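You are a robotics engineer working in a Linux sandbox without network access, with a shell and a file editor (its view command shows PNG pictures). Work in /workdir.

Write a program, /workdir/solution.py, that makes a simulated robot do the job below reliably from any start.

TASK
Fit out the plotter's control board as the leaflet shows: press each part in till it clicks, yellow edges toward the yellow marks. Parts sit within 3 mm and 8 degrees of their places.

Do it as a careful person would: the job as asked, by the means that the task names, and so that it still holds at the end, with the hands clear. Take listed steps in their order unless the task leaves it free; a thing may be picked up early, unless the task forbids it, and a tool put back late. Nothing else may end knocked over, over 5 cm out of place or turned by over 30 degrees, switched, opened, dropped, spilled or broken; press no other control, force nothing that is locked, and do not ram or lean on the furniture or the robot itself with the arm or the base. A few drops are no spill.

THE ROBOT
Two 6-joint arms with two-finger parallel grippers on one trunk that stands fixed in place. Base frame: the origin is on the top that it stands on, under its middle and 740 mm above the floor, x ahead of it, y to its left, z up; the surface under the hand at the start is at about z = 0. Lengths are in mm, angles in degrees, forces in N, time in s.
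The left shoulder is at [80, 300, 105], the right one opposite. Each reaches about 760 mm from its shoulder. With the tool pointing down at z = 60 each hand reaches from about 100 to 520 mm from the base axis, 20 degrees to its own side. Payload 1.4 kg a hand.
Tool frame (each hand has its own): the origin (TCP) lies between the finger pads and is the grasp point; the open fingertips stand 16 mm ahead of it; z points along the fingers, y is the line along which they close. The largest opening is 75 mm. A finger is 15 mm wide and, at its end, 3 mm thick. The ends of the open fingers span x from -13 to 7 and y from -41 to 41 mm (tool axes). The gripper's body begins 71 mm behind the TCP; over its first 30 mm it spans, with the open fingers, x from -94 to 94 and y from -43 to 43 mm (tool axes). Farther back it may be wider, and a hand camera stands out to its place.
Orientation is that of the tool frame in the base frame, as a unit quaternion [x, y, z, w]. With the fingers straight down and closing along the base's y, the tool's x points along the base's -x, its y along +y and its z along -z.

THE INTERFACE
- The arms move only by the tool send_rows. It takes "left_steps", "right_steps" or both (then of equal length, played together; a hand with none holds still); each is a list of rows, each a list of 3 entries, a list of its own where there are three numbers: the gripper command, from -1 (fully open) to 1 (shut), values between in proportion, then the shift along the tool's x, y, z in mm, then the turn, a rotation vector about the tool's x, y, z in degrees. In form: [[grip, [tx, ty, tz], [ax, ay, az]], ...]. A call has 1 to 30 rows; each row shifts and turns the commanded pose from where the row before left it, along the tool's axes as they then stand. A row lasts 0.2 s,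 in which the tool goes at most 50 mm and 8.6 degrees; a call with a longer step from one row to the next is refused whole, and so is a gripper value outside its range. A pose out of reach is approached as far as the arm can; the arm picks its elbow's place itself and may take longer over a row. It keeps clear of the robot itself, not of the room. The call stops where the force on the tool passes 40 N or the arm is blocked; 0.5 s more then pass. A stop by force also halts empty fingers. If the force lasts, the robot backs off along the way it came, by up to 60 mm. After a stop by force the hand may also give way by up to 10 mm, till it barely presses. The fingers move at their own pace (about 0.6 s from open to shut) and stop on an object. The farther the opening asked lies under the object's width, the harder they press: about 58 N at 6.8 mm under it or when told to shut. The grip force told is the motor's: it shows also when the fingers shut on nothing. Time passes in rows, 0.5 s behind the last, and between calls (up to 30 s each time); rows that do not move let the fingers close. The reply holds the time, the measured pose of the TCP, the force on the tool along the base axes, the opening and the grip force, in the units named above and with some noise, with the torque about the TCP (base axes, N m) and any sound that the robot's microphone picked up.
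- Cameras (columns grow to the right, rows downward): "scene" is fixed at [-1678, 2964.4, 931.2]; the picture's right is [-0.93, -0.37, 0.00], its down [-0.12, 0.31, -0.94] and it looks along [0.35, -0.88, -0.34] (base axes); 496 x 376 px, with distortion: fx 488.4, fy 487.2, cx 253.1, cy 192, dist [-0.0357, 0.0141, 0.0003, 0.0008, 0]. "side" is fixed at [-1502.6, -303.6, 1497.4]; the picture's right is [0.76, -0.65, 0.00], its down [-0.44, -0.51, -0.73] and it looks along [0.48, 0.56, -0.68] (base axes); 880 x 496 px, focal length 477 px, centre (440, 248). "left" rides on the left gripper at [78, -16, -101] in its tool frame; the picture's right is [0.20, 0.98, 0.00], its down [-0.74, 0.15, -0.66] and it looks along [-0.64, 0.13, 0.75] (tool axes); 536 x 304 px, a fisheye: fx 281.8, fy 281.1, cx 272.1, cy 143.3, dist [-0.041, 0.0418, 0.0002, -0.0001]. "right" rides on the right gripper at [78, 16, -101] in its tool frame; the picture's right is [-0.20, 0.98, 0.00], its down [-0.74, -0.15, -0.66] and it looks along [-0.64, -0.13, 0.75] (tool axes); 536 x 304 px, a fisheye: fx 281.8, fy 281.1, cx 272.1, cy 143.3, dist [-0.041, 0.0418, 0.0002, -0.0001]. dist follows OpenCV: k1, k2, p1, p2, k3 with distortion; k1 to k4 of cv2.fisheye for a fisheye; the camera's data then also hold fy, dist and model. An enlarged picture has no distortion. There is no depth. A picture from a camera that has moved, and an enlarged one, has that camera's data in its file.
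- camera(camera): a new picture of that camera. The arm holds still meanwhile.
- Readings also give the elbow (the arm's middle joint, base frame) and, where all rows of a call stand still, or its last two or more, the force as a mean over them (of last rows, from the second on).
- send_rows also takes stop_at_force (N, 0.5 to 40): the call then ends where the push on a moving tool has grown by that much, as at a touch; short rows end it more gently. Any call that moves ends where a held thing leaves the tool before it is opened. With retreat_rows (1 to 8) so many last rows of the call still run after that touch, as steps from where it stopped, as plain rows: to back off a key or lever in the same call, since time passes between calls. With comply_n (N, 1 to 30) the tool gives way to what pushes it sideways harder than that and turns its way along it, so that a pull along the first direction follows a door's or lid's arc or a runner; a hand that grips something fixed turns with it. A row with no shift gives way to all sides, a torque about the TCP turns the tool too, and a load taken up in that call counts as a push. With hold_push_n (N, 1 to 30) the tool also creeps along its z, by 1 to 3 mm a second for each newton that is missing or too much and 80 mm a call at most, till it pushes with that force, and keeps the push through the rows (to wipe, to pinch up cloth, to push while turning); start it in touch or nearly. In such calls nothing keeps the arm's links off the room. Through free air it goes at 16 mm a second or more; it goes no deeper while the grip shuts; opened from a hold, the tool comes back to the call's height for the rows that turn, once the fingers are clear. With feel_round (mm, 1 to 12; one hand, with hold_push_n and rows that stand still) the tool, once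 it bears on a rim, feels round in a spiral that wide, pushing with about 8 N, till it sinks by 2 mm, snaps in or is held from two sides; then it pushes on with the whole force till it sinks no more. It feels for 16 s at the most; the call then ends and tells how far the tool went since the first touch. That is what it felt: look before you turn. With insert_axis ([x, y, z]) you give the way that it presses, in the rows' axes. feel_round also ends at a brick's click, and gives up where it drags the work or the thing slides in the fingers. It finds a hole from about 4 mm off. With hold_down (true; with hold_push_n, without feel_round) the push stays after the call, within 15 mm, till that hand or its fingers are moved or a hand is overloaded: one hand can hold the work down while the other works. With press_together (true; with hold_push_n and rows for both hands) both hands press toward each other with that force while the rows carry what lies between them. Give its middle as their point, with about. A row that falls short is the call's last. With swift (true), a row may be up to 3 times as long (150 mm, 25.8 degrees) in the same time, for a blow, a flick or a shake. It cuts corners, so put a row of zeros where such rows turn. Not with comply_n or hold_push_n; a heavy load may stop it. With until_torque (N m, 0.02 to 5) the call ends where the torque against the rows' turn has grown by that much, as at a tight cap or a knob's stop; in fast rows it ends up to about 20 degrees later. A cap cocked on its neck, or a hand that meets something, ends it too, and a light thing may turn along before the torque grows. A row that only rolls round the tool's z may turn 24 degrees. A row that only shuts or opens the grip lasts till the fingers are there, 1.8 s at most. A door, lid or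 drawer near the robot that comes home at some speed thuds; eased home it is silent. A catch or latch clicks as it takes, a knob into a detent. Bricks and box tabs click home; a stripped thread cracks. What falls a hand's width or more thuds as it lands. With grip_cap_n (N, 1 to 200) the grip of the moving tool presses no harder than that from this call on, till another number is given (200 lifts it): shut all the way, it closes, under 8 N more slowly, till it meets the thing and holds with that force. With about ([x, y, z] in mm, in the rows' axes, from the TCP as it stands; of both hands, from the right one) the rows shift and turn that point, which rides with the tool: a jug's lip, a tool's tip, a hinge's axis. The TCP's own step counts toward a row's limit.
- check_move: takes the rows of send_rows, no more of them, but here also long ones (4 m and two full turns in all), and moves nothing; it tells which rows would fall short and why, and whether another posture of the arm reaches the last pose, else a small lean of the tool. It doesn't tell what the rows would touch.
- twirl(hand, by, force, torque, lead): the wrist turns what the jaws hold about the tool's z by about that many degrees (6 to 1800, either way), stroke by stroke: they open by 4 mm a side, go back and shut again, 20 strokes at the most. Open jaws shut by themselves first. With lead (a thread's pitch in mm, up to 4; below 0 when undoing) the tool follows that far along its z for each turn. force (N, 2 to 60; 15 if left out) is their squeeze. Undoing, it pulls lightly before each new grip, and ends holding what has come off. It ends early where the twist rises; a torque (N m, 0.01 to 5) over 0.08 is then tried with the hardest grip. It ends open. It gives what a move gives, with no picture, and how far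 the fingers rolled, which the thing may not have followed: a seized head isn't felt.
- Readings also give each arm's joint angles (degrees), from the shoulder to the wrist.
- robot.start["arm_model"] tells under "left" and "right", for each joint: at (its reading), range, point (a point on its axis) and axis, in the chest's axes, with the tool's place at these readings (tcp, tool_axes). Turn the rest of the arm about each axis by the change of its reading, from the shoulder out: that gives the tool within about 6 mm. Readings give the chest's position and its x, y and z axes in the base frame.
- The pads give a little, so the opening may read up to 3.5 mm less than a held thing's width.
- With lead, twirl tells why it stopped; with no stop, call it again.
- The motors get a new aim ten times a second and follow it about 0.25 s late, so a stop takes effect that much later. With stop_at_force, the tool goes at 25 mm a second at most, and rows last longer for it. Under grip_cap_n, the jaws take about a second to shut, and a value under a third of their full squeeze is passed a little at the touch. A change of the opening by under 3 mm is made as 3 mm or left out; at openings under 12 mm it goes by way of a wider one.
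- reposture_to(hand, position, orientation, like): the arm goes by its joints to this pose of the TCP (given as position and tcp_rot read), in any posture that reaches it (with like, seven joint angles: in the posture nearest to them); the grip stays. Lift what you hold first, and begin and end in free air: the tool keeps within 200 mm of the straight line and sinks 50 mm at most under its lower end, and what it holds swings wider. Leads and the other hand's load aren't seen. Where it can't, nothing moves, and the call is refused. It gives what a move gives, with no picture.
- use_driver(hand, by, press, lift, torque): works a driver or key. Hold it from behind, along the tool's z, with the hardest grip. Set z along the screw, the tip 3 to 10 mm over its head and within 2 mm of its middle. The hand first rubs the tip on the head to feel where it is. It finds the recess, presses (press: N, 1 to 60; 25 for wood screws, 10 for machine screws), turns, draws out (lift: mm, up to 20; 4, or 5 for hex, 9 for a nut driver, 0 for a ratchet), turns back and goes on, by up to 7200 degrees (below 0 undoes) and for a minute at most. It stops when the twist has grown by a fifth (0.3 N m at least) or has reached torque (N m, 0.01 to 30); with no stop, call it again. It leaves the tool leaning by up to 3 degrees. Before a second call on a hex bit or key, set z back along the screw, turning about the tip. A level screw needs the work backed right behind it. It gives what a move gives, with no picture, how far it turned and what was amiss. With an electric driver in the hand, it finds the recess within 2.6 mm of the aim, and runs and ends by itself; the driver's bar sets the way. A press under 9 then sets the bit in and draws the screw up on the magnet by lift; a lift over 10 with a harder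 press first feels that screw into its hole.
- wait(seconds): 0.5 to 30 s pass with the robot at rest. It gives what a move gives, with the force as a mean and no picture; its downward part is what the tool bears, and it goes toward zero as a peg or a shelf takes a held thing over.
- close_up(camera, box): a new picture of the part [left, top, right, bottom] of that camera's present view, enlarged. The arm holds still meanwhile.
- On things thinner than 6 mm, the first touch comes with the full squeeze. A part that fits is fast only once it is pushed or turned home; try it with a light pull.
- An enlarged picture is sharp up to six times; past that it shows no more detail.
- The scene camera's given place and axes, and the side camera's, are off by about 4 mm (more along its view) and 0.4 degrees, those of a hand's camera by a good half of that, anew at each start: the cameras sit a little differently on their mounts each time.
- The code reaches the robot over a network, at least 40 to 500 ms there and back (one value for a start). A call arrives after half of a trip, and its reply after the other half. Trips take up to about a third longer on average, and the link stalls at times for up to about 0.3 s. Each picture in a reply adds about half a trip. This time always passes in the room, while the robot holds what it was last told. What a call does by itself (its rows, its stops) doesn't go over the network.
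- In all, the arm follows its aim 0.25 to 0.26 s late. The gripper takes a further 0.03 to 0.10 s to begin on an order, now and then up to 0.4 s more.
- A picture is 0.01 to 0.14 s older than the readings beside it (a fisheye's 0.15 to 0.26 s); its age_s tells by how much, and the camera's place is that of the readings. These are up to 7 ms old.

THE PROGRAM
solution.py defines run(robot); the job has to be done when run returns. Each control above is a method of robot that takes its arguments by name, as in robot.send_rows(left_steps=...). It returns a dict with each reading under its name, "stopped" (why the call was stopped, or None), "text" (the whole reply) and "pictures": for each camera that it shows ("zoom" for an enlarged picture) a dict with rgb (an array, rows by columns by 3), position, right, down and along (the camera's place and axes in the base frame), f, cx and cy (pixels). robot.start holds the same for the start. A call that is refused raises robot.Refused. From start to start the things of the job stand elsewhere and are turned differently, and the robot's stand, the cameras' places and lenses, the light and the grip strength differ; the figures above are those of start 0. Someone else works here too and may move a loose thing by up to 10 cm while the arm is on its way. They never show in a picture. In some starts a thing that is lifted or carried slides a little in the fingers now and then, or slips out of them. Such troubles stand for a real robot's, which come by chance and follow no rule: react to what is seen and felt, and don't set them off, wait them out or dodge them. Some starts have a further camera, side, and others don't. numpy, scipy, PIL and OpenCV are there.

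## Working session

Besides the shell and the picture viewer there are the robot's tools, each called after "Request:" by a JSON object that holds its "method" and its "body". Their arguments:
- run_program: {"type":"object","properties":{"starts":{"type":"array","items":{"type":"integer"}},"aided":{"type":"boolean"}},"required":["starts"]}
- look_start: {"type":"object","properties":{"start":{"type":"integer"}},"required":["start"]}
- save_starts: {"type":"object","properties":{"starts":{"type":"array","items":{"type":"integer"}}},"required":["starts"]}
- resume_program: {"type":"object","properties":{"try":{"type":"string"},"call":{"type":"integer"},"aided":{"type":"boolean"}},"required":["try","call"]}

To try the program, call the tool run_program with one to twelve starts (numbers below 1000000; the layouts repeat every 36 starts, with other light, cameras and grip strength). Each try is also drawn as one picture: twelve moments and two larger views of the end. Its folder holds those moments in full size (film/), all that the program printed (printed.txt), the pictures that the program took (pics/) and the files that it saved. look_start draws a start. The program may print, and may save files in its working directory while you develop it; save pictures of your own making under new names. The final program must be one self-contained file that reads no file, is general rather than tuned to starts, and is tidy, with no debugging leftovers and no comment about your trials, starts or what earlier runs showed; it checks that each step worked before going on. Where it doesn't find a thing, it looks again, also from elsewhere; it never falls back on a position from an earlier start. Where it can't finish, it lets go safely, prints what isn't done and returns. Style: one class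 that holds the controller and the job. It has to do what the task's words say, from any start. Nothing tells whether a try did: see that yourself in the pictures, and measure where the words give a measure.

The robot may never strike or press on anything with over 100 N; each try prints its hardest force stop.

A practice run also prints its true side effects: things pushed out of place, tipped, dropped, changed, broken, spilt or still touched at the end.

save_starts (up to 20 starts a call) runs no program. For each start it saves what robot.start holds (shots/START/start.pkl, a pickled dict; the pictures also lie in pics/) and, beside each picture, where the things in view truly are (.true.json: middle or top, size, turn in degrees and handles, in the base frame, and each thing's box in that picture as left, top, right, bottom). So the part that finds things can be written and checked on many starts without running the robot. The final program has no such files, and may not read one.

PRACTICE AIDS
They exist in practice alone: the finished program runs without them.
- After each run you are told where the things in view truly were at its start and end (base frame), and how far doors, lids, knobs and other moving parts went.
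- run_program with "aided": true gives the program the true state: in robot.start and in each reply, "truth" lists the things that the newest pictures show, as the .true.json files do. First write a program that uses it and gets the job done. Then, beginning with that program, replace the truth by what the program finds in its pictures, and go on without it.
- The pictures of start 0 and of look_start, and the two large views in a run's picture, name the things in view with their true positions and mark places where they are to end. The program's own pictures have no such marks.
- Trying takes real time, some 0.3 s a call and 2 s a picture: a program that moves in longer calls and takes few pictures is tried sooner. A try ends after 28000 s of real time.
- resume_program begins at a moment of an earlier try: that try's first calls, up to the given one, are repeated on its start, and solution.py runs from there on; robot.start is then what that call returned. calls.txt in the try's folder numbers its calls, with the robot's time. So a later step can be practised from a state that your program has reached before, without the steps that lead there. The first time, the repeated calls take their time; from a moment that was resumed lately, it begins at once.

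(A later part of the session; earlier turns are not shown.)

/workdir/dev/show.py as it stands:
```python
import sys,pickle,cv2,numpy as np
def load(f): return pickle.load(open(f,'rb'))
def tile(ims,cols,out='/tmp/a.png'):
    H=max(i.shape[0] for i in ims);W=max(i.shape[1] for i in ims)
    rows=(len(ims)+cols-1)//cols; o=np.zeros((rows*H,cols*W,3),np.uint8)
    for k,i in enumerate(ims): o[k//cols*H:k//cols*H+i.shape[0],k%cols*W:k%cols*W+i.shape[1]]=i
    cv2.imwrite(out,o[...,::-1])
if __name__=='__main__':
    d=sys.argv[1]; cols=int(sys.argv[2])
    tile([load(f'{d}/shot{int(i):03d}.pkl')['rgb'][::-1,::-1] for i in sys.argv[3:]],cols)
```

Request:
{"method": "run_program", "body": {"starts": [0,1,2,3,4,5,6,7,9,10], "aided": true}}

```text
start 0: the program ran to its end; ended at 96 s after 56 calls; force stops 0; side effects: none; picture: runs/015_start0/film.png
truly, at the start (base frame, mm): controller module middle [492.0, 237.0, 9.0], turned 74.0 degrees; display module middle [405.0, 40.0, 19.0], turned -113.0 degrees; stepper driver module middle [389.0, 356.0, 12.0], turned -61.0 degrees; stepper driver module middle [440.0, 201.0, 13.0], turned 96.0 degrees; purple fuse middle [273.0, 173.0, 2.0], turned -68.0 degrees; relay middle [482.0, -123.0, 8.0], turned 90.0 degrees; motor plug middle [363.0, -248.0, 12.0], turned 179.0 degrees; motor plug middle [505.0, -215.0, 7.0], turned -147.0 degrees; motor plug middle [224.0, -257.0, 7.0], turned 29.0 degrees; parts holder middle [341.0, 334.0, 8.0], turned -96.0 degrees; parts holder middle [334.0, -214.0, 8.0], turned -92.0 degrees; leaflet middle [658.0, 79.0, 133.0], turned -91.0 degrees
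truly, at the end (base frame, mm): controller module middle [492.0, 237.0, 9.0], turned 74.0 degrees; display module middle [405.0, 40.0, 19.0], turned -113.0 degrees; stepper driver module middle [389.0, 356.0, 12.0], turned -61.0 degrees; stepper driver module middle [440.0, 201.0, 13.0], turned 96.0 degrees; stepper driver module middle [129.0, 188.0, 13.0], turned 47.0 degrees; purple fuse middle [273.0, 173.0, 2.0], turned -68.0 degrees; relay middle [482.0, -123.0, 8.0], turned 90.0 degrees; motor plug middle [363.0, -248.0, 12.0], turned 179.0 degrees; motor plug middle [505.0, -215.0, 7.0], turned -147.0 degrees; motor plug middle [224.0, -257.0, 7.0], turned 29.0 degrees; power plug middle [201.0, -115.0, 6.0], turned -20.0 degrees; menu knob middle [137.0, 65.0, 9.0], turned 102.0 degrees; parts holder middle [341.0, 334.0, 8.0], turned -96.0 degrees; parts holder middle [334.0, -214.0, 8.0], turned -92.0 degrees

start 1: the program ran to its end; ended at 100 s after 56 calls; force stops 0; side effects: none; picture: runs/015_start1/film.png
truly, at the start (base frame, mm): controller module middle [377.0, -157.0, 20.0], turned 37.0 degrees; display module middle [581.0, -356.0, 8.0], turned -18.0 degrees; stepper driver module middle [335.0, 318.0, 13.0], turned 119.0 degrees; stepper driver module middle [453.0, -13.0, 13.0], turned 110.0 degrees; purple fuse middle [464.0, 87.0, 2.0], turned -132.0 degrees; relay middle [164.0, -177.0, 8.0], turned -11.0 degrees; motor plug middle [453.0, -233.0, 7.0], turned 147.0 degrees; motor plug middle [434.0, -309.0, 7.0], turned -78.0 degrees; motor plug middle [485.0, -485.0, 7.0], turned -6.0 degrees; power plug middle [329.0, -244.0, 11.0], turned 88.0 degrees; menu knob middle [480.0, -129.0, 9.0], turned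 80.0 degrees; parts holder middle [315.0, -390.0, 8.0], turned -90.0 degrees; parts holder middle [315.0, 150.0, 8.0], turned -90.0 degrees; leaflet middle [647.0, -30.0, 133.0], turned -93.0 degrees
truly, at the end (base frame, mm): controller module middle [377.0, -157.0, 20.0], turned 37.0 degrees; display module middle [581.0, -356.0, 8.0], turned -18.0 degrees; stepper driver module middle [335.0, 318.0, 13.0], turned 119.0 degrees; stepper driver module middle [453.0, -13.0, 13.0], turned 110.0 degrees; stepper driver module middle [148.0, 196.0, 13.0], turned -138.0 degrees; purple fuse middle [464.0, 87.0, 2.0], turned -132.0 degrees; relay middle [164.0, -177.0, 8.0], turned -11.0 degrees; motor plug middle [453.0, -233.0, 7.0], turned 147.0 degrees; motor plug middle [434.0, -309.0, 7.0], turned -78.0 degrees; motor plug middle [485.0, -485.0, 7.0], turned -6.0 degrees; power plug middle [329.0, -244.0, 11.0], turned 88.0 degrees; menu knob middle [480.0, -129.0, 9.0], turned 80.0 degrees; parts holder middle [315.0, -390.0, 8.0], turned -90.0 degrees; parts holder middle [315.0, 150.0, 8.0], turned -90.0 degrees

start 2: the program ran to its end; ended at 106 s after 56 calls; force stops 0; side effects: none; picture: runs/015_start2/film.png
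truly, at the start (base frame, mm): controller module middle [156.0, -64.0, 9.0], turned 172.0 degrees; display module middle [455.0, -63.0, 8.0], turned 164.0 degrees; stepper driver module middle [301.0, -53.0, 23.0], turned 70.0 degrees; stepper driver module middle [314.0, 342.0, 13.0], turned -81.0 degrees; purple fuse middle [430.0, 100.0, 2.0], turned -128.0 degrees; relay middle [229.0, -254.0, 15.0], turned 82.0 degrees; motor plug middle [314.0, -8.0, 21.0], turned 119.0 degrees; motor plug middle [432.0, -257.0, 7.0], turned 29.0 degrees; motor plug middle [432.0, -355.0, 7.0], turned 60.0 degrees; power plug middle [369.0, -248.0, 6.0], turned 58.0 degrees; menu knob middle [346.0, -443.0, 9.0], turned -78.0 degrees; parts holder middle [315.0, 200.0, 8.0], turned -90.0 degrees; parts holder middle [231.0, -336.0, 8.0], turned -98.0 degrees; leaflet middle [642.0, -92.0, 133.0], turned -93.0 degrees
truly, at the end (base frame, mm): controller module middle [156.0, -64.0, 9.0], turned 172.0 degrees; display module middle [455.0, -63.0, 8.0], turned 164.0 degrees; stepper driver module middle [198.0, 43.0, 13.0], turned -26.0 degrees; stepper driver module middle [301.0, -53.0, 23.0], turned 70.0 degrees; stepper driver module middle [314.0, 342.0, 13.0], turned -81.0 degrees; purple fuse middle [430.0, 100.0, 2.0], turned -128.0 degrees; relay middle [229.0, -254.0, 15.0], turned 82.0 degrees; motor plug middle [314.0, -8.0, 21.0], turned 119.0 degrees; motor plug middle [432.0, -257.0, 7.0], turned 29.0 degrees; motor plug middle [432.0, -355.0, 7.0], turned 60.0 degrees; power plug middle [369.0, -248.0, 6.0], turned 58.0 degrees; menu knob middle [346.0, -443.0, 9.0], turned -78.0 degrees; parts holder middle [231.0, -336.0, 8.0], turned -98.0 degrees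; parts holder middle [315.0, 200.0, 8.0], turned -90.0 degrees

start 3: the program ran to its end; ended at 94 s after 56 calls; force stops 0; side effects: none; picture: runs/015_start3/film.png
truly, at the start (base frame, mm): controller module middle [293.0, 189.0, 9.0], turned 95.0 degrees; display module middle [349.0, -134.0, 8.0], turned -106.0 degrees; stepper driver module middle [344.0, 160.0, 11.0], turned 89.0 degrees; stepper driver module middle [437.0, 378.0, 13.0], turned 147.0 degrees; relay middle [398.0, -153.0, 8.0], turned 11.0 degrees; motor plug middle [413.0, -331.0, 7.0], turned 6.0 degrees; motor plug middle [307.0, -62.0, 21.0], turned 27.0 degrees; motor plug middle [462.0, -158.0, 7.0], turned 176.0 degrees; power plug middle [445.0, 37.0, 6.0], turned -70.0 degrees; menu knob middle [462.0, 129.0, 9.0], turned 111.0 degrees; parts holder middle [315.0, 300.0, 8.0], turned -90.0 degrees; parts holder middle [315.0, -240.0, 8.0], turned -90.0 degrees; leaflet middle [638.0, 63.0, 133.0], turned -95.0 degrees
truly, at the end (base frame, mm): controller module middle [293.0, 189.0, 9.0], turned 95.0 degrees; display module middle [349.0, -134.0, 8.0], turned -106.0 degrees; stepper driver module middle [344.0, 160.0, 11.0], turned 89.0 degrees; stepper driver module middle [230.0, 181.0, 13.0], turned -49.0 degrees; stepper driver module middle [437.0, 378.0, 13.0], turned 147.0 degrees; relay middle [398.0, -153.0, 8.0], turned 11.0 degrees; motor plug middle [413.0, -331.0, 7.0], turned 6.0 degrees; motor plug middle [307.0, -62.0, 21.0], turned 27.0 degrees; motor plug middle [462.0, -158.0, 7.0], turned 176.0 degrees; power plug middle [445.0, 37.0, 6.0], turned -70.0 degrees; menu knob middle [462.0, 129.0, 9.0], turned 111.0 degrees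; parts holder middle [315.0, 300.0, 8.0], turned -90.0 degrees; parts holder middle [315.0, -240.0, 8.0], turned -90.0 degrees

start 4: the program ran to its end; ended at 85 s after 51 calls; force stops 1, the hardest at 54 N; side effects: none; picture: runs/015_start4/film.png
truly, at the start (base frame, mm): stepper driver module middle [505.0, 343.0, 13.0], turned 175.0 degrees; stepper driver module middle [232.0, 411.0, 12.0], turned -67.0 degrees; stepper driver module middle [406.0, 450.0, 13.0], turned 31.0 degrees; purple fuse middle [275.0, 546.0, 7.0], turned -80.0 degrees; relay middle [508.0, 182.0, 8.0], turned 128.0 degrees; motor plug middle [446.0, 121.0, 7.0], turned -108.0 degrees; motor plug middle [509.0, 22.0, 7.0], turned 54.0 degrees; motor plug middle [460.0, 34.0, 7.0], turned 170.0 degrees; power plug middle [495.0, 110.0, 6.0], turned 151.0 degrees; menu knob middle [455.0, 234.0, 9.0], turned -16.0 degrees; parts holder middle [255.0, 467.0, 8.0], turned -108.0 degrees; leaflet middle [664.0, 245.0, 133.0], turned -90.0 degrees; parts holder middle [315.0, -40.0, 8.0], turned -90.0 degrees
truly, at the end (base frame, mm): display module middle [171.0, 197.0, 8.0], turned -78.0 degrees; stepper driver module middle [505.0, 343.0, 13.0], turned 175.0 degrees; stepper driver module middle [406.0, 450.0, 13.0], turned 31.0 degrees; relay middle [508.0, 182.0, 8.0], turned 128.0 degrees; motor plug middle [446.0, 121.0, 7.0], turned -108.0 degrees; motor plug middle [509.0, 22.0, 7.0], turned 54.0 degrees; motor plug middle [460.0, 34.0, 7.0], turned 170.0 degrees; power plug middle [495.0, 110.0, 6.0], turned 151.0 degrees; menu knob middle [455.0, 234.0, 9.0], turned -16.0 degrees; parts holder middle [255.0, 467.0, 8.0], turned -108.0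 degrees; parts holder middle [315.0, -40.0, 8.0], turned -90.0 degrees; leaflet middle [664.0, 245.0, 133.0], turned -90.0 degrees

start 5: the program ran to its end; ended at 97 s after 56 calls; force stops 0; side effects: none; picture: runs/015_start5/film.png
truly, at the start (base frame, mm): controller module middle [395.0, 66.0, 19.0], turned 166.0 degrees; display module middle [188.0, -157.0, 8.0], turned 156.0 degrees; stepper driver module middle [454.0, -83.0, 13.0], turned 42.0 degrees; stepper driver module middle [488.0, -67.0, 13.0], turned -80.0 degrees; purple fuse middle [487.0, -93.0, 2.0], turned 160.0 degrees; relay middle [426.0, -236.0, 8.0], turned -165.0 degrees; motor plug middle [348.0, -316.0, 7.0], turned -133.0 degrees; motor plug middle [353.0, -168.0, 21.0], turned -120.0 degrees; motor plug middle [310.0, -592.0, 7.0], turned 154.0 degrees; power plug middle [496.0, -265.0, 6.0], turned 42.0 degrees; menu knob middle [491.0, -413.0, 9.0], turned 157.0 degrees; parts holder middle [315.0, -440.0, 8.0], turned -90.0 degrees; parts holder middle [377.0, 128.0, 8.0], turned -61.0 degrees; leaflet middle [638.0, -139.0, 133.0], turned -85.0 degrees
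truly, at the end (base frame, mm): controller module middle [395.0, 66.0, 19.0], turned 166.0 degrees; display module middle [188.0, -157.0, 8.0], turned 156.0 degrees; stepper driver module middle [454.0, -83.0, 13.0], turned 42.0 degrees; stepper driver module middle [136.0, -8.0, 13.0], turned -40.0 degrees; stepper driver module middle [488.0, -67.0, 13.0], turned -80.0 degrees; purple fuse middle [487.0, -93.0, 2.0], turned 160.0 degrees; relay middle [426.0, -236.0, 8.0], turned -165.0 degrees; motor plug middle [348.0, -316.0, 7.0], turned -133.0 degrees; motor plug middle [353.0, -168.0, 21.0], turned -120.0 degrees; motor plug middle [310.0, -592.0, 7.0], turned 154.0 degrees; power plug middle [496.0, -265.0, 6.0], turned 42.0 degrees; menu knob middle [491.0, -413.0, 9.0], turned 157.0 degrees; parts holder middle [315.0, -440.0, 8.0], turned -90.0 degrees; parts holder middle [377.0, 128.0, 8.0], turned -61.0 degrees

start 6: the program ran to its end; ended at 91 s after 56 calls; force stops 0; side effects: none; picture: runs/015_start6/film.png
truly, at the start (base frame, mm): controller module middle [445.0, 289.0, 9.0], turned -9.0 degrees; display module middle [191.0, 188.0, 8.0], turned 149.0 degrees; stepper driver module middle [167.0, 344.0, 13.0], turned 122.0 degrees; stepper driver module middle [264.0, 403.0, 12.0], turned -97.0 degrees; stepper driver module middle [435.0, 462.0, 13.0], turned 73.0 degrees; purple fuse middle [492.0, 125.0, 2.0], turned 142.0 degrees; relay middle [470.0, -282.0, 8.0], turned 27.0 degrees; motor plug middle [375.0, -145.0, 7.0], turned 30.0 degrees; motor plug middle [571.0, -199.0, 7.0], turned 71.0 degrees; power plug middle [321.0, -166.0, 7.0], turned 44.0 degrees; menu knob middle [443.0, -154.0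, 9.0], turned 158.0 degrees; parts holder middle [315.0, 350.0, 8.0], turned -90.0 degrees; parts holder middle [237.0, -182.0, 8.0], turned -57.0 degrees; leaflet middle [638.0, 81.0, 133.0], turned -88.0 degrees
truly, at the end (base frame, mm): controller module middle [445.0, 289.0, 9.0], turned -9.0 degrees; display module middle [191.0, 188.0, 8.0], turned 149.0 degrees; stepper driver module middle [264.0, 403.0, 12.0], turned -97.0 degrees; purple fuse middle [492.0, 125.0, 2.0], turned 142.0 degrees; relay middle [470.0, -282.0, 8.0], turned 27.0 degrees; motor plug middle [375.0, -145.0, 7.0], turned 30.0 degrees; motor plug middle [160.0, -179.0, 11.0], turned -158.0 degrees; motor plug middle [571.0, -199.0, 7.0], turned 71.0 degrees; power plug middle [321.0, -166.0, 7.0], turned 44.0 degrees; menu knob middle [443.0, -154.0, 9.0], turned 158.0 degrees; parts holder middle [315.0, 350.0, 8.0], turned -90.0 degrees; parts holder middle [237.0, -182.0, 8.0], turned -57.0 degrees

start 7: the program ran to its end; ended at 111 s after 56 calls; force stops 0; side effects: none; picture: runs/015_start7/film.png
truly, at the start (base frame, mm): controller module middle [245.0, 208.0, 14.0], turned -54.0 degrees; display module middle [243.0, -263.0, 8.0], turned 77.0 degrees; stepper driver module middle [409.0, 23.0, 13.0], turned 4.0 degrees; stepper driver module middle [437.0, -35.0, 13.0], turned 42.0 degrees; stepper driver module middle [23.0, 83.0, 13.0], turned -148.0 degrees; purple fuse middle [484.0, 212.0, 2.0], turned -12.0 degrees; relay middle [462.0, -166.0, 8.0], turned 135.0 degrees; motor plug middle [412.0, -352.0, 7.0], turned -22.0 degrees; motor plug middle [337.0, -255.0, 9.0], turned 118.0 degrees; motor plug middle [419.0,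 -253.0, 7.0], turned 54.0 degrees; power plug middle [341.0, -136.0, 21.0], turned 161.0 degrees; menu knob middle [410.0, -180.0, 9.0], turned -57.0 degrees; parts holder middle [265.0, -390.0, 8.0], turned -90.0 degrees; leaflet middle [602.0, -213.0, 133.0], turned -91.0 degrees; parts holder middle [251.0, 142.0, 8.0], turned -90.0 degrees
truly, at the end (base frame, mm): controller module middle [245.0, 208.0, 14.0], turned -54.0 degrees; display module middle [243.0, -263.0, 8.0], turned 77.0 degrees; stepper driver module middle [23.0, 83.0, 13.0], turned -148.0 degrees; purple fuse middle [484.0, 212.0, 2.0], turned -12.0 degrees; relay middle [462.0, -166.0, 8.0], turned 135.0 degrees; motor plug middle [412.0, -352.0, 7.0], turned -22.0 degrees; motor plug middle [337.0, -255.0, 9.0], turned 118.0 degrees; motor plug middle [419.0, -253.0, 7.0], turned 54.0 degrees; power plug middle [341.0, -136.0, 21.0], turned 161.0 degrees; menu knob middle [410.0, -180.0, 9.0], turned -57.0 degrees; parts holder middle [265.0, -390.0, 8.0], turned -90.0 degrees; parts holder middle [251.0, 142.0, 8.0], turned -90.0 degrees; leaflet middle [602.0, -213.0, 133.0], turned -91.0 degrees

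start 9: the program ran to its end; ended at 93 s after 56 calls; force stops 0; side effects: none; picture: runs/015_start9/film.png
truly, at the start (base frame, mm): display module middle [504.0, -308.0, 8.0], turned 10.0 degrees; stepper driver module middle [374.0, -47.0, 12.0], turned -6.0 degrees; stepper driver module middle [458.0, -77.0, 13.0], turned -136.0 degrees; stepper driver module middle [434.0, 95.0, 13.0], turned -121.0 degrees; purple fuse middle [396.0, 6.0, 2.0], turned -1.0 degrees; relay middle [338.0, -387.0, 16.0], turned -112.0 degrees; motor plug middle [452.0, -428.0, 7.0], turned -120.0 degrees; motor plug middle [302.0, -355.0, 12.0], turned 147.0 degrees; motor plug middle [399.0, -304.0, 8.0], turned -12.0 degrees; power plug middle [481.0, -180.0, 6.0], turned -153.0 degrees; menu knob middle [174.0, -489.0, 9.0], turned 10.0 degrees; parts holder middle [300.0, -407.0, 8.0], turned -97.0 degrees; parts holder middle [315.0, 100.0, 8.0], turned -90.0 degrees; leaflet middle [644.0, -116.0, 133.0], turned -92.0 degrees
truly, at the end (base frame, mm): controller module middle [97.0, 134.0, 9.0], turned 141.0 degrees; display module middle [504.0, -308.0, 8.0], turned 10.0 degrees; stepper driver module middle [374.0, -47.0, 12.0], turned -6.0 degrees; stepper driver module middle [458.0, -77.0, 13.0], turned -136.0 degrees; stepper driver module middle [434.0, 95.0, 13.0], turned -121.0 degrees; relay middle [338.0, -387.0, 16.0], turned -112.0 degrees; motor plug middle [452.0, -428.0, 7.0], turned -120.0 degrees; motor plug middle [302.0, -355.0, 12.0], turned 147.0 degrees; motor plug middle [399.0, -304.0, 8.0], turned -12.0 degrees; power plug middle [481.0, -180.0, 6.0], turned -153.0 degrees; menu knob middle [174.0, -489.0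, 9.0], turned 10.0 degrees; parts holder middle [300.0, -407.0, 8.0], turned -97.0 degrees; parts holder middle [315.0, 100.0, 8.0], turned -90.0 degrees

start 10: the program ran to its end; ended at 92 s after 56 calls; force stops 0; side effects: none; picture: runs/015_start10/film.png
truly, at the start (base frame, mm): controller module middle [404.0, 102.0, 20.0], turned 176.0 degrees; stepper driver module middle [382.0, 281.0, 13.0], turned 146.0 degrees; stepper driver module middle [266.0, 170.0, 10.0], turned 121.0 degrees; stepper driver module middle [302.0, 420.0, 7.0], turned 53.0 degrees; purple fuse middle [405.0, 203.0, 2.0], turned 36.0 degrees; relay middle [321.0, -278.0, 24.0], turned 88.0 degrees; motor plug middle [490.0, -354.0, 7.0], turned 145.0 degrees; motor plug middle [454.0, -88.0, 7.0], turned 149.0 degrees; motor plug middle [310.0, 27.0, 21.0], turned 79.0 degrees; power plug middle [453.0, -241.0, 6.0], turned 87.0 degrees; menu knob middle [460.0, -7.0, 9.0], turned -61.0 degrees; parts holder middle [311.0, -218.0, 8.0], turned -102.0 degrees; parts holder middle [233.0, 332.0, 8.0], turned -108.0 degrees; leaflet middle [613.0, 122.0, 133.0], turned -83.0 degrees
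truly, at the end (base frame, mm): controller module middle [404.0, 102.0, 20.0], turned 176.0 degrees; display module middle [131.0, -164.0, 8.0], turned -76.0 degrees; stepper driver module middle [382.0, 281.0, 13.0], turned 146.0 degrees; stepper driver module middle [266.0, 170.0, 10.0], turned 121.0 degrees; stepper driver module middle [302.0, 420.0, 7.0], turned 53.0 degrees; purple fuse middle [405.0, 203.0, 2.0], turned 36.0 degrees; relay middle [321.0, -278.0, 24.0], turned 88.0 degrees; motor plug middle [490.0, -354.0, 7.0], turned 145.0 degrees; motor plug middle [454.0, -88.0, 7.0], turned 149.0 degrees; motor plug middle [310.0, 27.0, 21.0], turned 79.0 degrees; power plug middle [453.0, -241.0, 6.0], turned 87.0 degrees; parts holder middle [233.0, 332.0, 8.0], turned -108.0 degrees; parts holder middle [311.0, -218.0, 8.0], turned -102.0 degrees; leaflet middle [613.0, 122.0, 133.0], turned -83.0 degrees
```

```bash
cd /workdir/runs; cat 015_start4/log.txt | cut -c1-200; cd ../dev; cat > sv.py <<'E'
import sys,pickle,cv2,numpy as np
from show import tile,load
def views(d): 
    import glob
    return [load(f) for f in sorted(glob.glob(f'/workdir/runs/{d}/view*.pkl'))]
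if __name__=='__main__':
    d=sys.argv[1]; cols=int(sys.argv[2]); sc=float(sys.argv[3]); ims=[]
    for i in sys.argv[4:]:
        im=load(f'/workdir/runs/{d}/view{int(i):03d}.pkl').rgb[::-1,::-1]; im=cv2.resize(im,None,fx=sc,fy=sc,interpolation=cv2.INTER_AREA if sc<1 else cv2.INTER_CUBIC); cv2.putText(im,i,(3,20),0,.6,(255,255,0),2); ims.append(im)
    tile(ims,cols)
E
python3 sv.py 015_start1 3 1 6 7 8 9 13 14 15 16 17 18 20 22
```

```text
[16/14/1] left [-3, -4, 102, 74, 50, 91] [-0.05 -0.16  0.35  0.    0.41 -0.2 ] None
[17/16/1] left [8, -13, 111, 60, 45, 92] [-0.18  0.35 -0.39  0.65  0.23 -0.54] None
[24/20/1] left [26, 9, 99, 80, 137, -78] [-0.13 -0.34  0.45  0.12 -0.54  0.38] None
[33/25/1] left [-48, -1, 110, 55, 44, 94] [ 0.14  0.64 -0.63  0.42  0.44 -0.41] None
[34/27/1] left [-60, -19, 113, 72, 45, 110] [ 0.41  0.32 -0.4  -0.59  0.06  0.08] None
[41/31/1] left [-58, -18, 108, 79, 119, -97] [-0.01  0.12  0.31  0.08 -0.32  0.6 ] None
[43/34/1] left [-10, -6, 102, 75, 134, -102] [ 0.02 -0.33  0.65 -0.15 -0.51  0.06] None
[47/37/1] left [15, -10, 100, 60, 90, 0] [-0.25  0.8  -0.2   0.79 -0.05 -0.54] None
[49/38/1] left [45, -5, 105, 70, 90, 0] [-0.37 -0.62 -0.22 -0.22 -0.1  -0.5 ] None
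[55/42/1] right [-3, -4, 102, 74, 50, 91] [-0.29 -0.43  0.49  0.17  0.7  -0.56] None
[57/44/1] right [8, -13, 111, 60, 45, 92] [-0.04  0.26 -0.57  0.53  0.89  0.09] None
[64/47/1] right [26, 9, 99, 80, 137, -78] [-0.11 -0.29  0.26  0.07 -0.43  0.42] None
[70/50/1] right [-48, -1, 110, 55, 44, 94] the arm was stopped on its way
[72/50/1] right [-60, -19, 113, 72, 45, 110] the arm was stopped on its way
[73/51/1] right [-58, -18, 108, 79, 119, -97] the arm was stopped on its way
[78/53/1] right [-10, -6, 102, 75, 134, -102] the arm was stopped on its way
[80/55/1] right [15, -10, 100, 60, 90, 0] [ 0.58 -0.38  1.48  3.96 -0.13 -5.52] None
[82/57/1] right [45, -5, 105, 70, 90, 0] [ 2.13 -3.69  3.89  3.27 -0.59 -3.35] None
```

View /tmp/a.png

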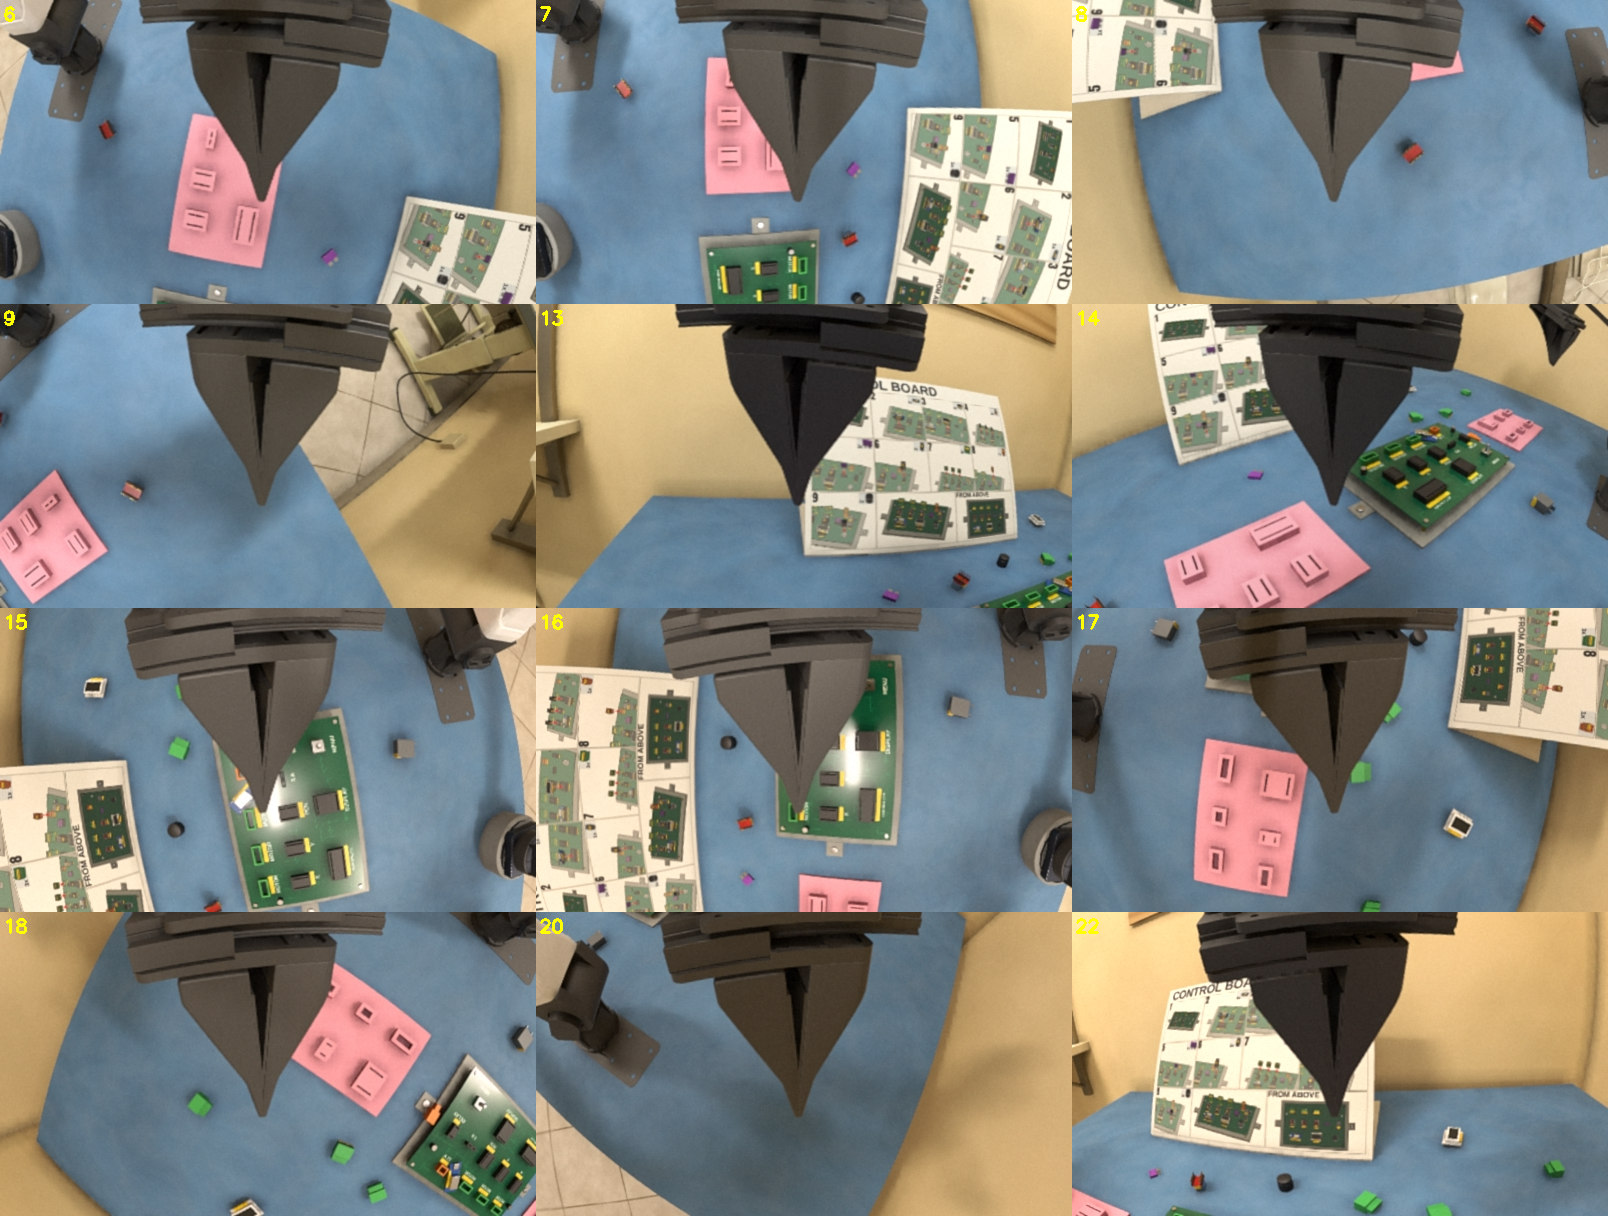

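```bash
cd /workdir/runs; sed -n 38,51p 015_start4/calls.txt | cut -c1-200; cd ../dev; python3 - <<'E'
from sv import *
V=views('015_start4')
ims=[v.rgb[::-1,::-1] for v in V[15:]]
import glob
ims+=[cv2.imread(f)[...,::-1] for f in sorted(glob.glob('/workdir/runs/015_start4/film/*'))[8:10]]
d=load('/workdir/runs/015_start4/start.pkl')
ims.append(d['pictures']['right']['rgb'][::-1,::-1]); print(list(d['pictures']))
tile(ims,4)
E
```

```text
38 55.4 s camera
39 57.0 s send_rows
40 57.1 s camera
41 63.7 s send_rows
42 63.8 s camera
43 70.2 s send_rows
44 71.5 s send_rows
45 73.1 s send_rows
46 77.7 s send_rows
47 79.9 s send_rows
48 80.0 s camera
49 81.9 s send_rows
50 82.0 s camera
51 84.7 s send_rows
['scene', 'right', 'left', 'side']
```

View /tmp/a.png

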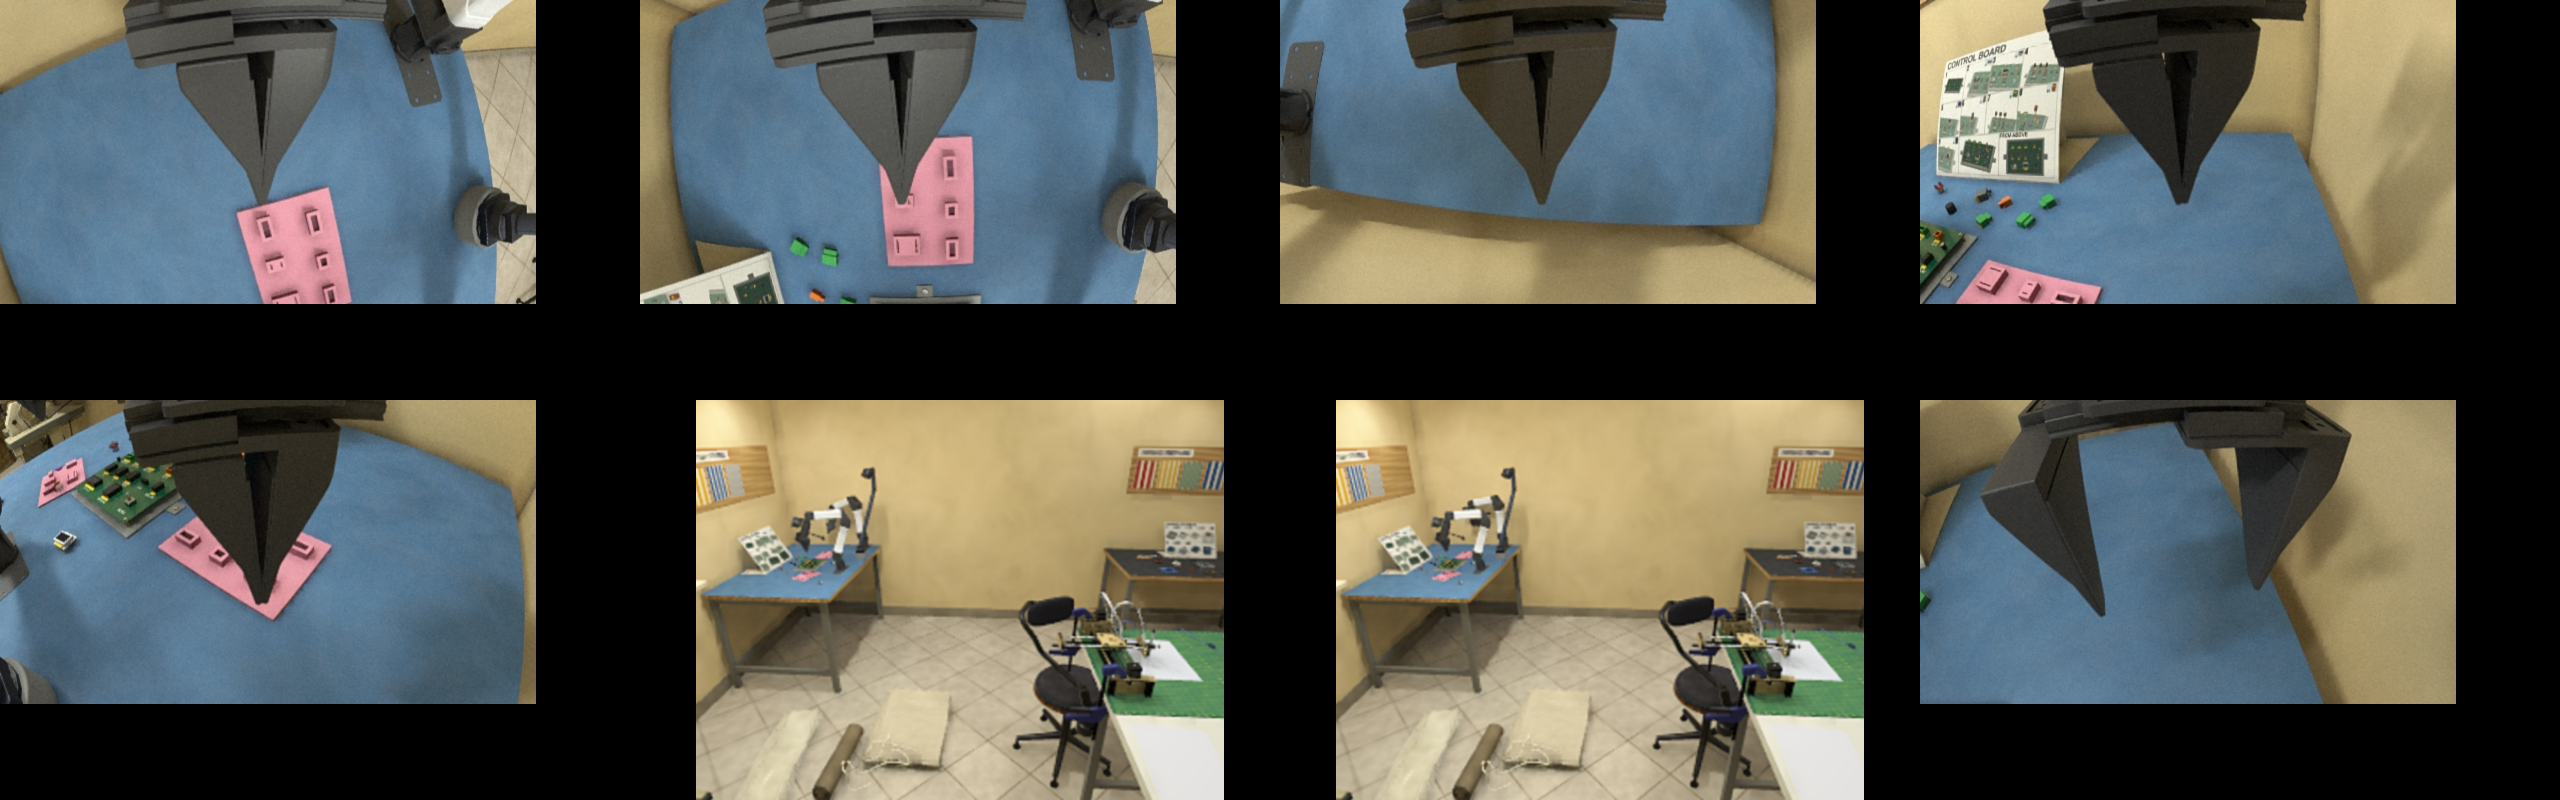

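```bash
cd /workdir
cd dev; python3 - <<'E'
from sv import *
np.set_printoptions(suppress=True,precision=2,linewidth=170)
for s in (0,1,2,3,4,5,6,7,9,10):
    V=views(f'015_start{s}')
    for h in ('left','right'):
        T=[];W=[];Pk=[]
        for v in V:
            if v.hand!=h or v.tag!='survey': continue
            hsv=cv2.cvtColor(v.rgb,cv2.COLOR_RGB2HSV_FULL).astype(float); H=hsv[...,0]*360/256
            m=(H>180)&(H<230)&(hsv[...,1]>50)&(hsv[...,2]>70)
            if m.sum()>5000: T.append(np.median(v.rgb[m],0))
            m=(hsv[...,1]<50)&(hsv[...,2]>190)
            if m.sum()>2000: W.append(v.rgb[m])
            m=((H>320)|(H<12))&(hsv[...,1]>50)&(hsv[...,2]>140)
            if m.sum()>2000: Pk.append(v.rgb[m])
        T=np.array(T); t=np.median(T,0); w=np.median(np.concatenate(W),0) if W else np.ones(3); p=np.median(np.concatenate(Pk),0)
        print(s,h[0],'table',t,'G range',T[:,1].min(),T[:,1].max(),'r/b sd %.3f'%np.log(T[:,0]/T[:,2]).std(),'white',w,'pink',p,'t/w',t/w,'t/p',t/p)
E
```

```text
0 l table [ 96. 127. 148.] G range 116.0 141.0 r/b sd 0.014 white [230. 220. 194.] pink [218. 142. 146.] t/w [0.42 0.58 0.76] t/p [0.44 0.89 1.01]
0 r table [ 82. 111. 131.] G range 93.0 123.0 r/b sd 0.020 white [212. 209. 187.] pink [204. 137. 144.] t/w [0.39 0.53 0.7 ] t/p [0.4  0.81 0.91]
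1 l table [109. 140. 163.] G range 127.0 150.0 r/b sd 0.014 white [242. 232. 212.] pink [240. 160. 168.] t/w [0.45 0.6  0.77] t/p [0.45 0.88 0.97]
1 r table [104. 128. 146.] G range 107.0 137.0 r/b sd 0.015 white [255. 239. 209.] pink [248. 156. 157.] t/w [0.41 0.54 0.7 ] t/p [0.42 0.82 0.93]
2 l table [110. 140. 161.] G range 121.0 147.0 r/b sd 0.012 white [226. 216. 198.] pink [226. 158. 162.] t/w [0.49 0.65 0.81] t/p [0.49 0.89 0.99]
2 r table [ 95. 122. 143.] G range 111.0 141.0 r/b sd 0.018 white [216. 210. 194.] pink [220. 152. 158.] t/w [0.44 0.58 0.74] t/p [0.43 0.8  0.91]
3 l table [111. 142. 157.] G range 135.0 161.0 r/b sd 0.013 white [248. 240. 210.] pink [241. 163. 159.] t/w [0.45 0.59 0.75] t/p [0.46 0.87 0.99]
3 r table [ 99. 128. 139.] G range 115.0 140.0 r/b sd 0.017 white [234. 228. 198.] pink [225. 151. 147.] t/w [0.42 0.56 0.7 ] t/p [0.44 0.85 0.95]
4 l table [105. 139. 162.] G range 116.0 153.0 r/b sd 0.013 white [240. 229. 207.] pink [229. 151. 157.] t/w [0.44 0.61 0.78] t/p [0.46 0.92 1.03]
4 r table [ 86. 117. 143.] G range 115.0 124.0 r/b sd 0.011 white [220. 219. 201.] pink [220. 149. 159.] t/w [0.39 0.53 0.71] t/p [0.39 0.79 0.9 ]
5 l table [116. 155. 190.] G range 145.0 179.0 r/b sd 0.009 white [237. 225. 205.] pink [239. 169. 186.] t/w [0.49 0.69 0.93] t/p [0.49 0.92 1.02]
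5 r table [ 91. 117. 146.] G range 113.0 137.0 r/b sd 0.012 white [219. 210. 202.] pink [207. 142. 159.] t/w [0.42 0.56 0.72] t/p [0.44 0.82 0.92]
6 l table [111. 146. 175.] G range 137.0 161.0 r/b sd 0.012 white [227. 225. 216.] pink [242. 173. 185.] t/w [0.49 0.65 0.81] t/p [0.46 0.84 0.95]
6 r table [121. 155. 181.] G range 135.0 179.0 r/b sd 0.018 white [255. 242. 233.] pink [254. 178. 186.] t/w [0.47 0.64 0.78] t/p [0.48 0.87 0.97]
7 l table [124. 164. 193.] G range 152.0 180.0 r/b sd 0.012 white [254. 241. 220.] pink [251. 174. 185.] t/w [0.49 0.68 0.88] t/p [0.49 0.94 1.04]
7 r table [ 95. 147. 188.] G range 124.0 162.0 r/b sd 0.013 white [219. 238. 236.] pink [211. 162. 185.] t/w [0.43 0.62 0.8 ] t/p [0.45 0.91 1.02]
9 l table [105. 141. 167.] G range 131.0 148.0 r/b sd 0.013 white [227. 223. 205.] pink [234. 161. 170.] t/w [0.46 0.63 0.81] t/p [0.45 0.88 0.98]
9 r table [ 93. 125. 155.] G range 104.0 151.0 r/b sd 0.013 white [221. 217. 208.] pink [218. 151. 167.] t/w [0.42 0.58 0.75] t/p [0.43 0.83 0.93]
10 l table [111. 146. 169.] G range 137.0 157.0 r/b sd 0.012 white [240. 235. 213.] pink [244. 176. 180.] t/w [0.46 0.62 0.79] t/p [0.45 0.83 0.94]
10 r table [111. 146. 164.] G range 137.0 163.0 r/b sd 0.015 white [252. 247. 220.] pink [248. 174. 175.] t/w [0.44 0.59 0.75] t/p [0.45 0.84 0.94]
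```

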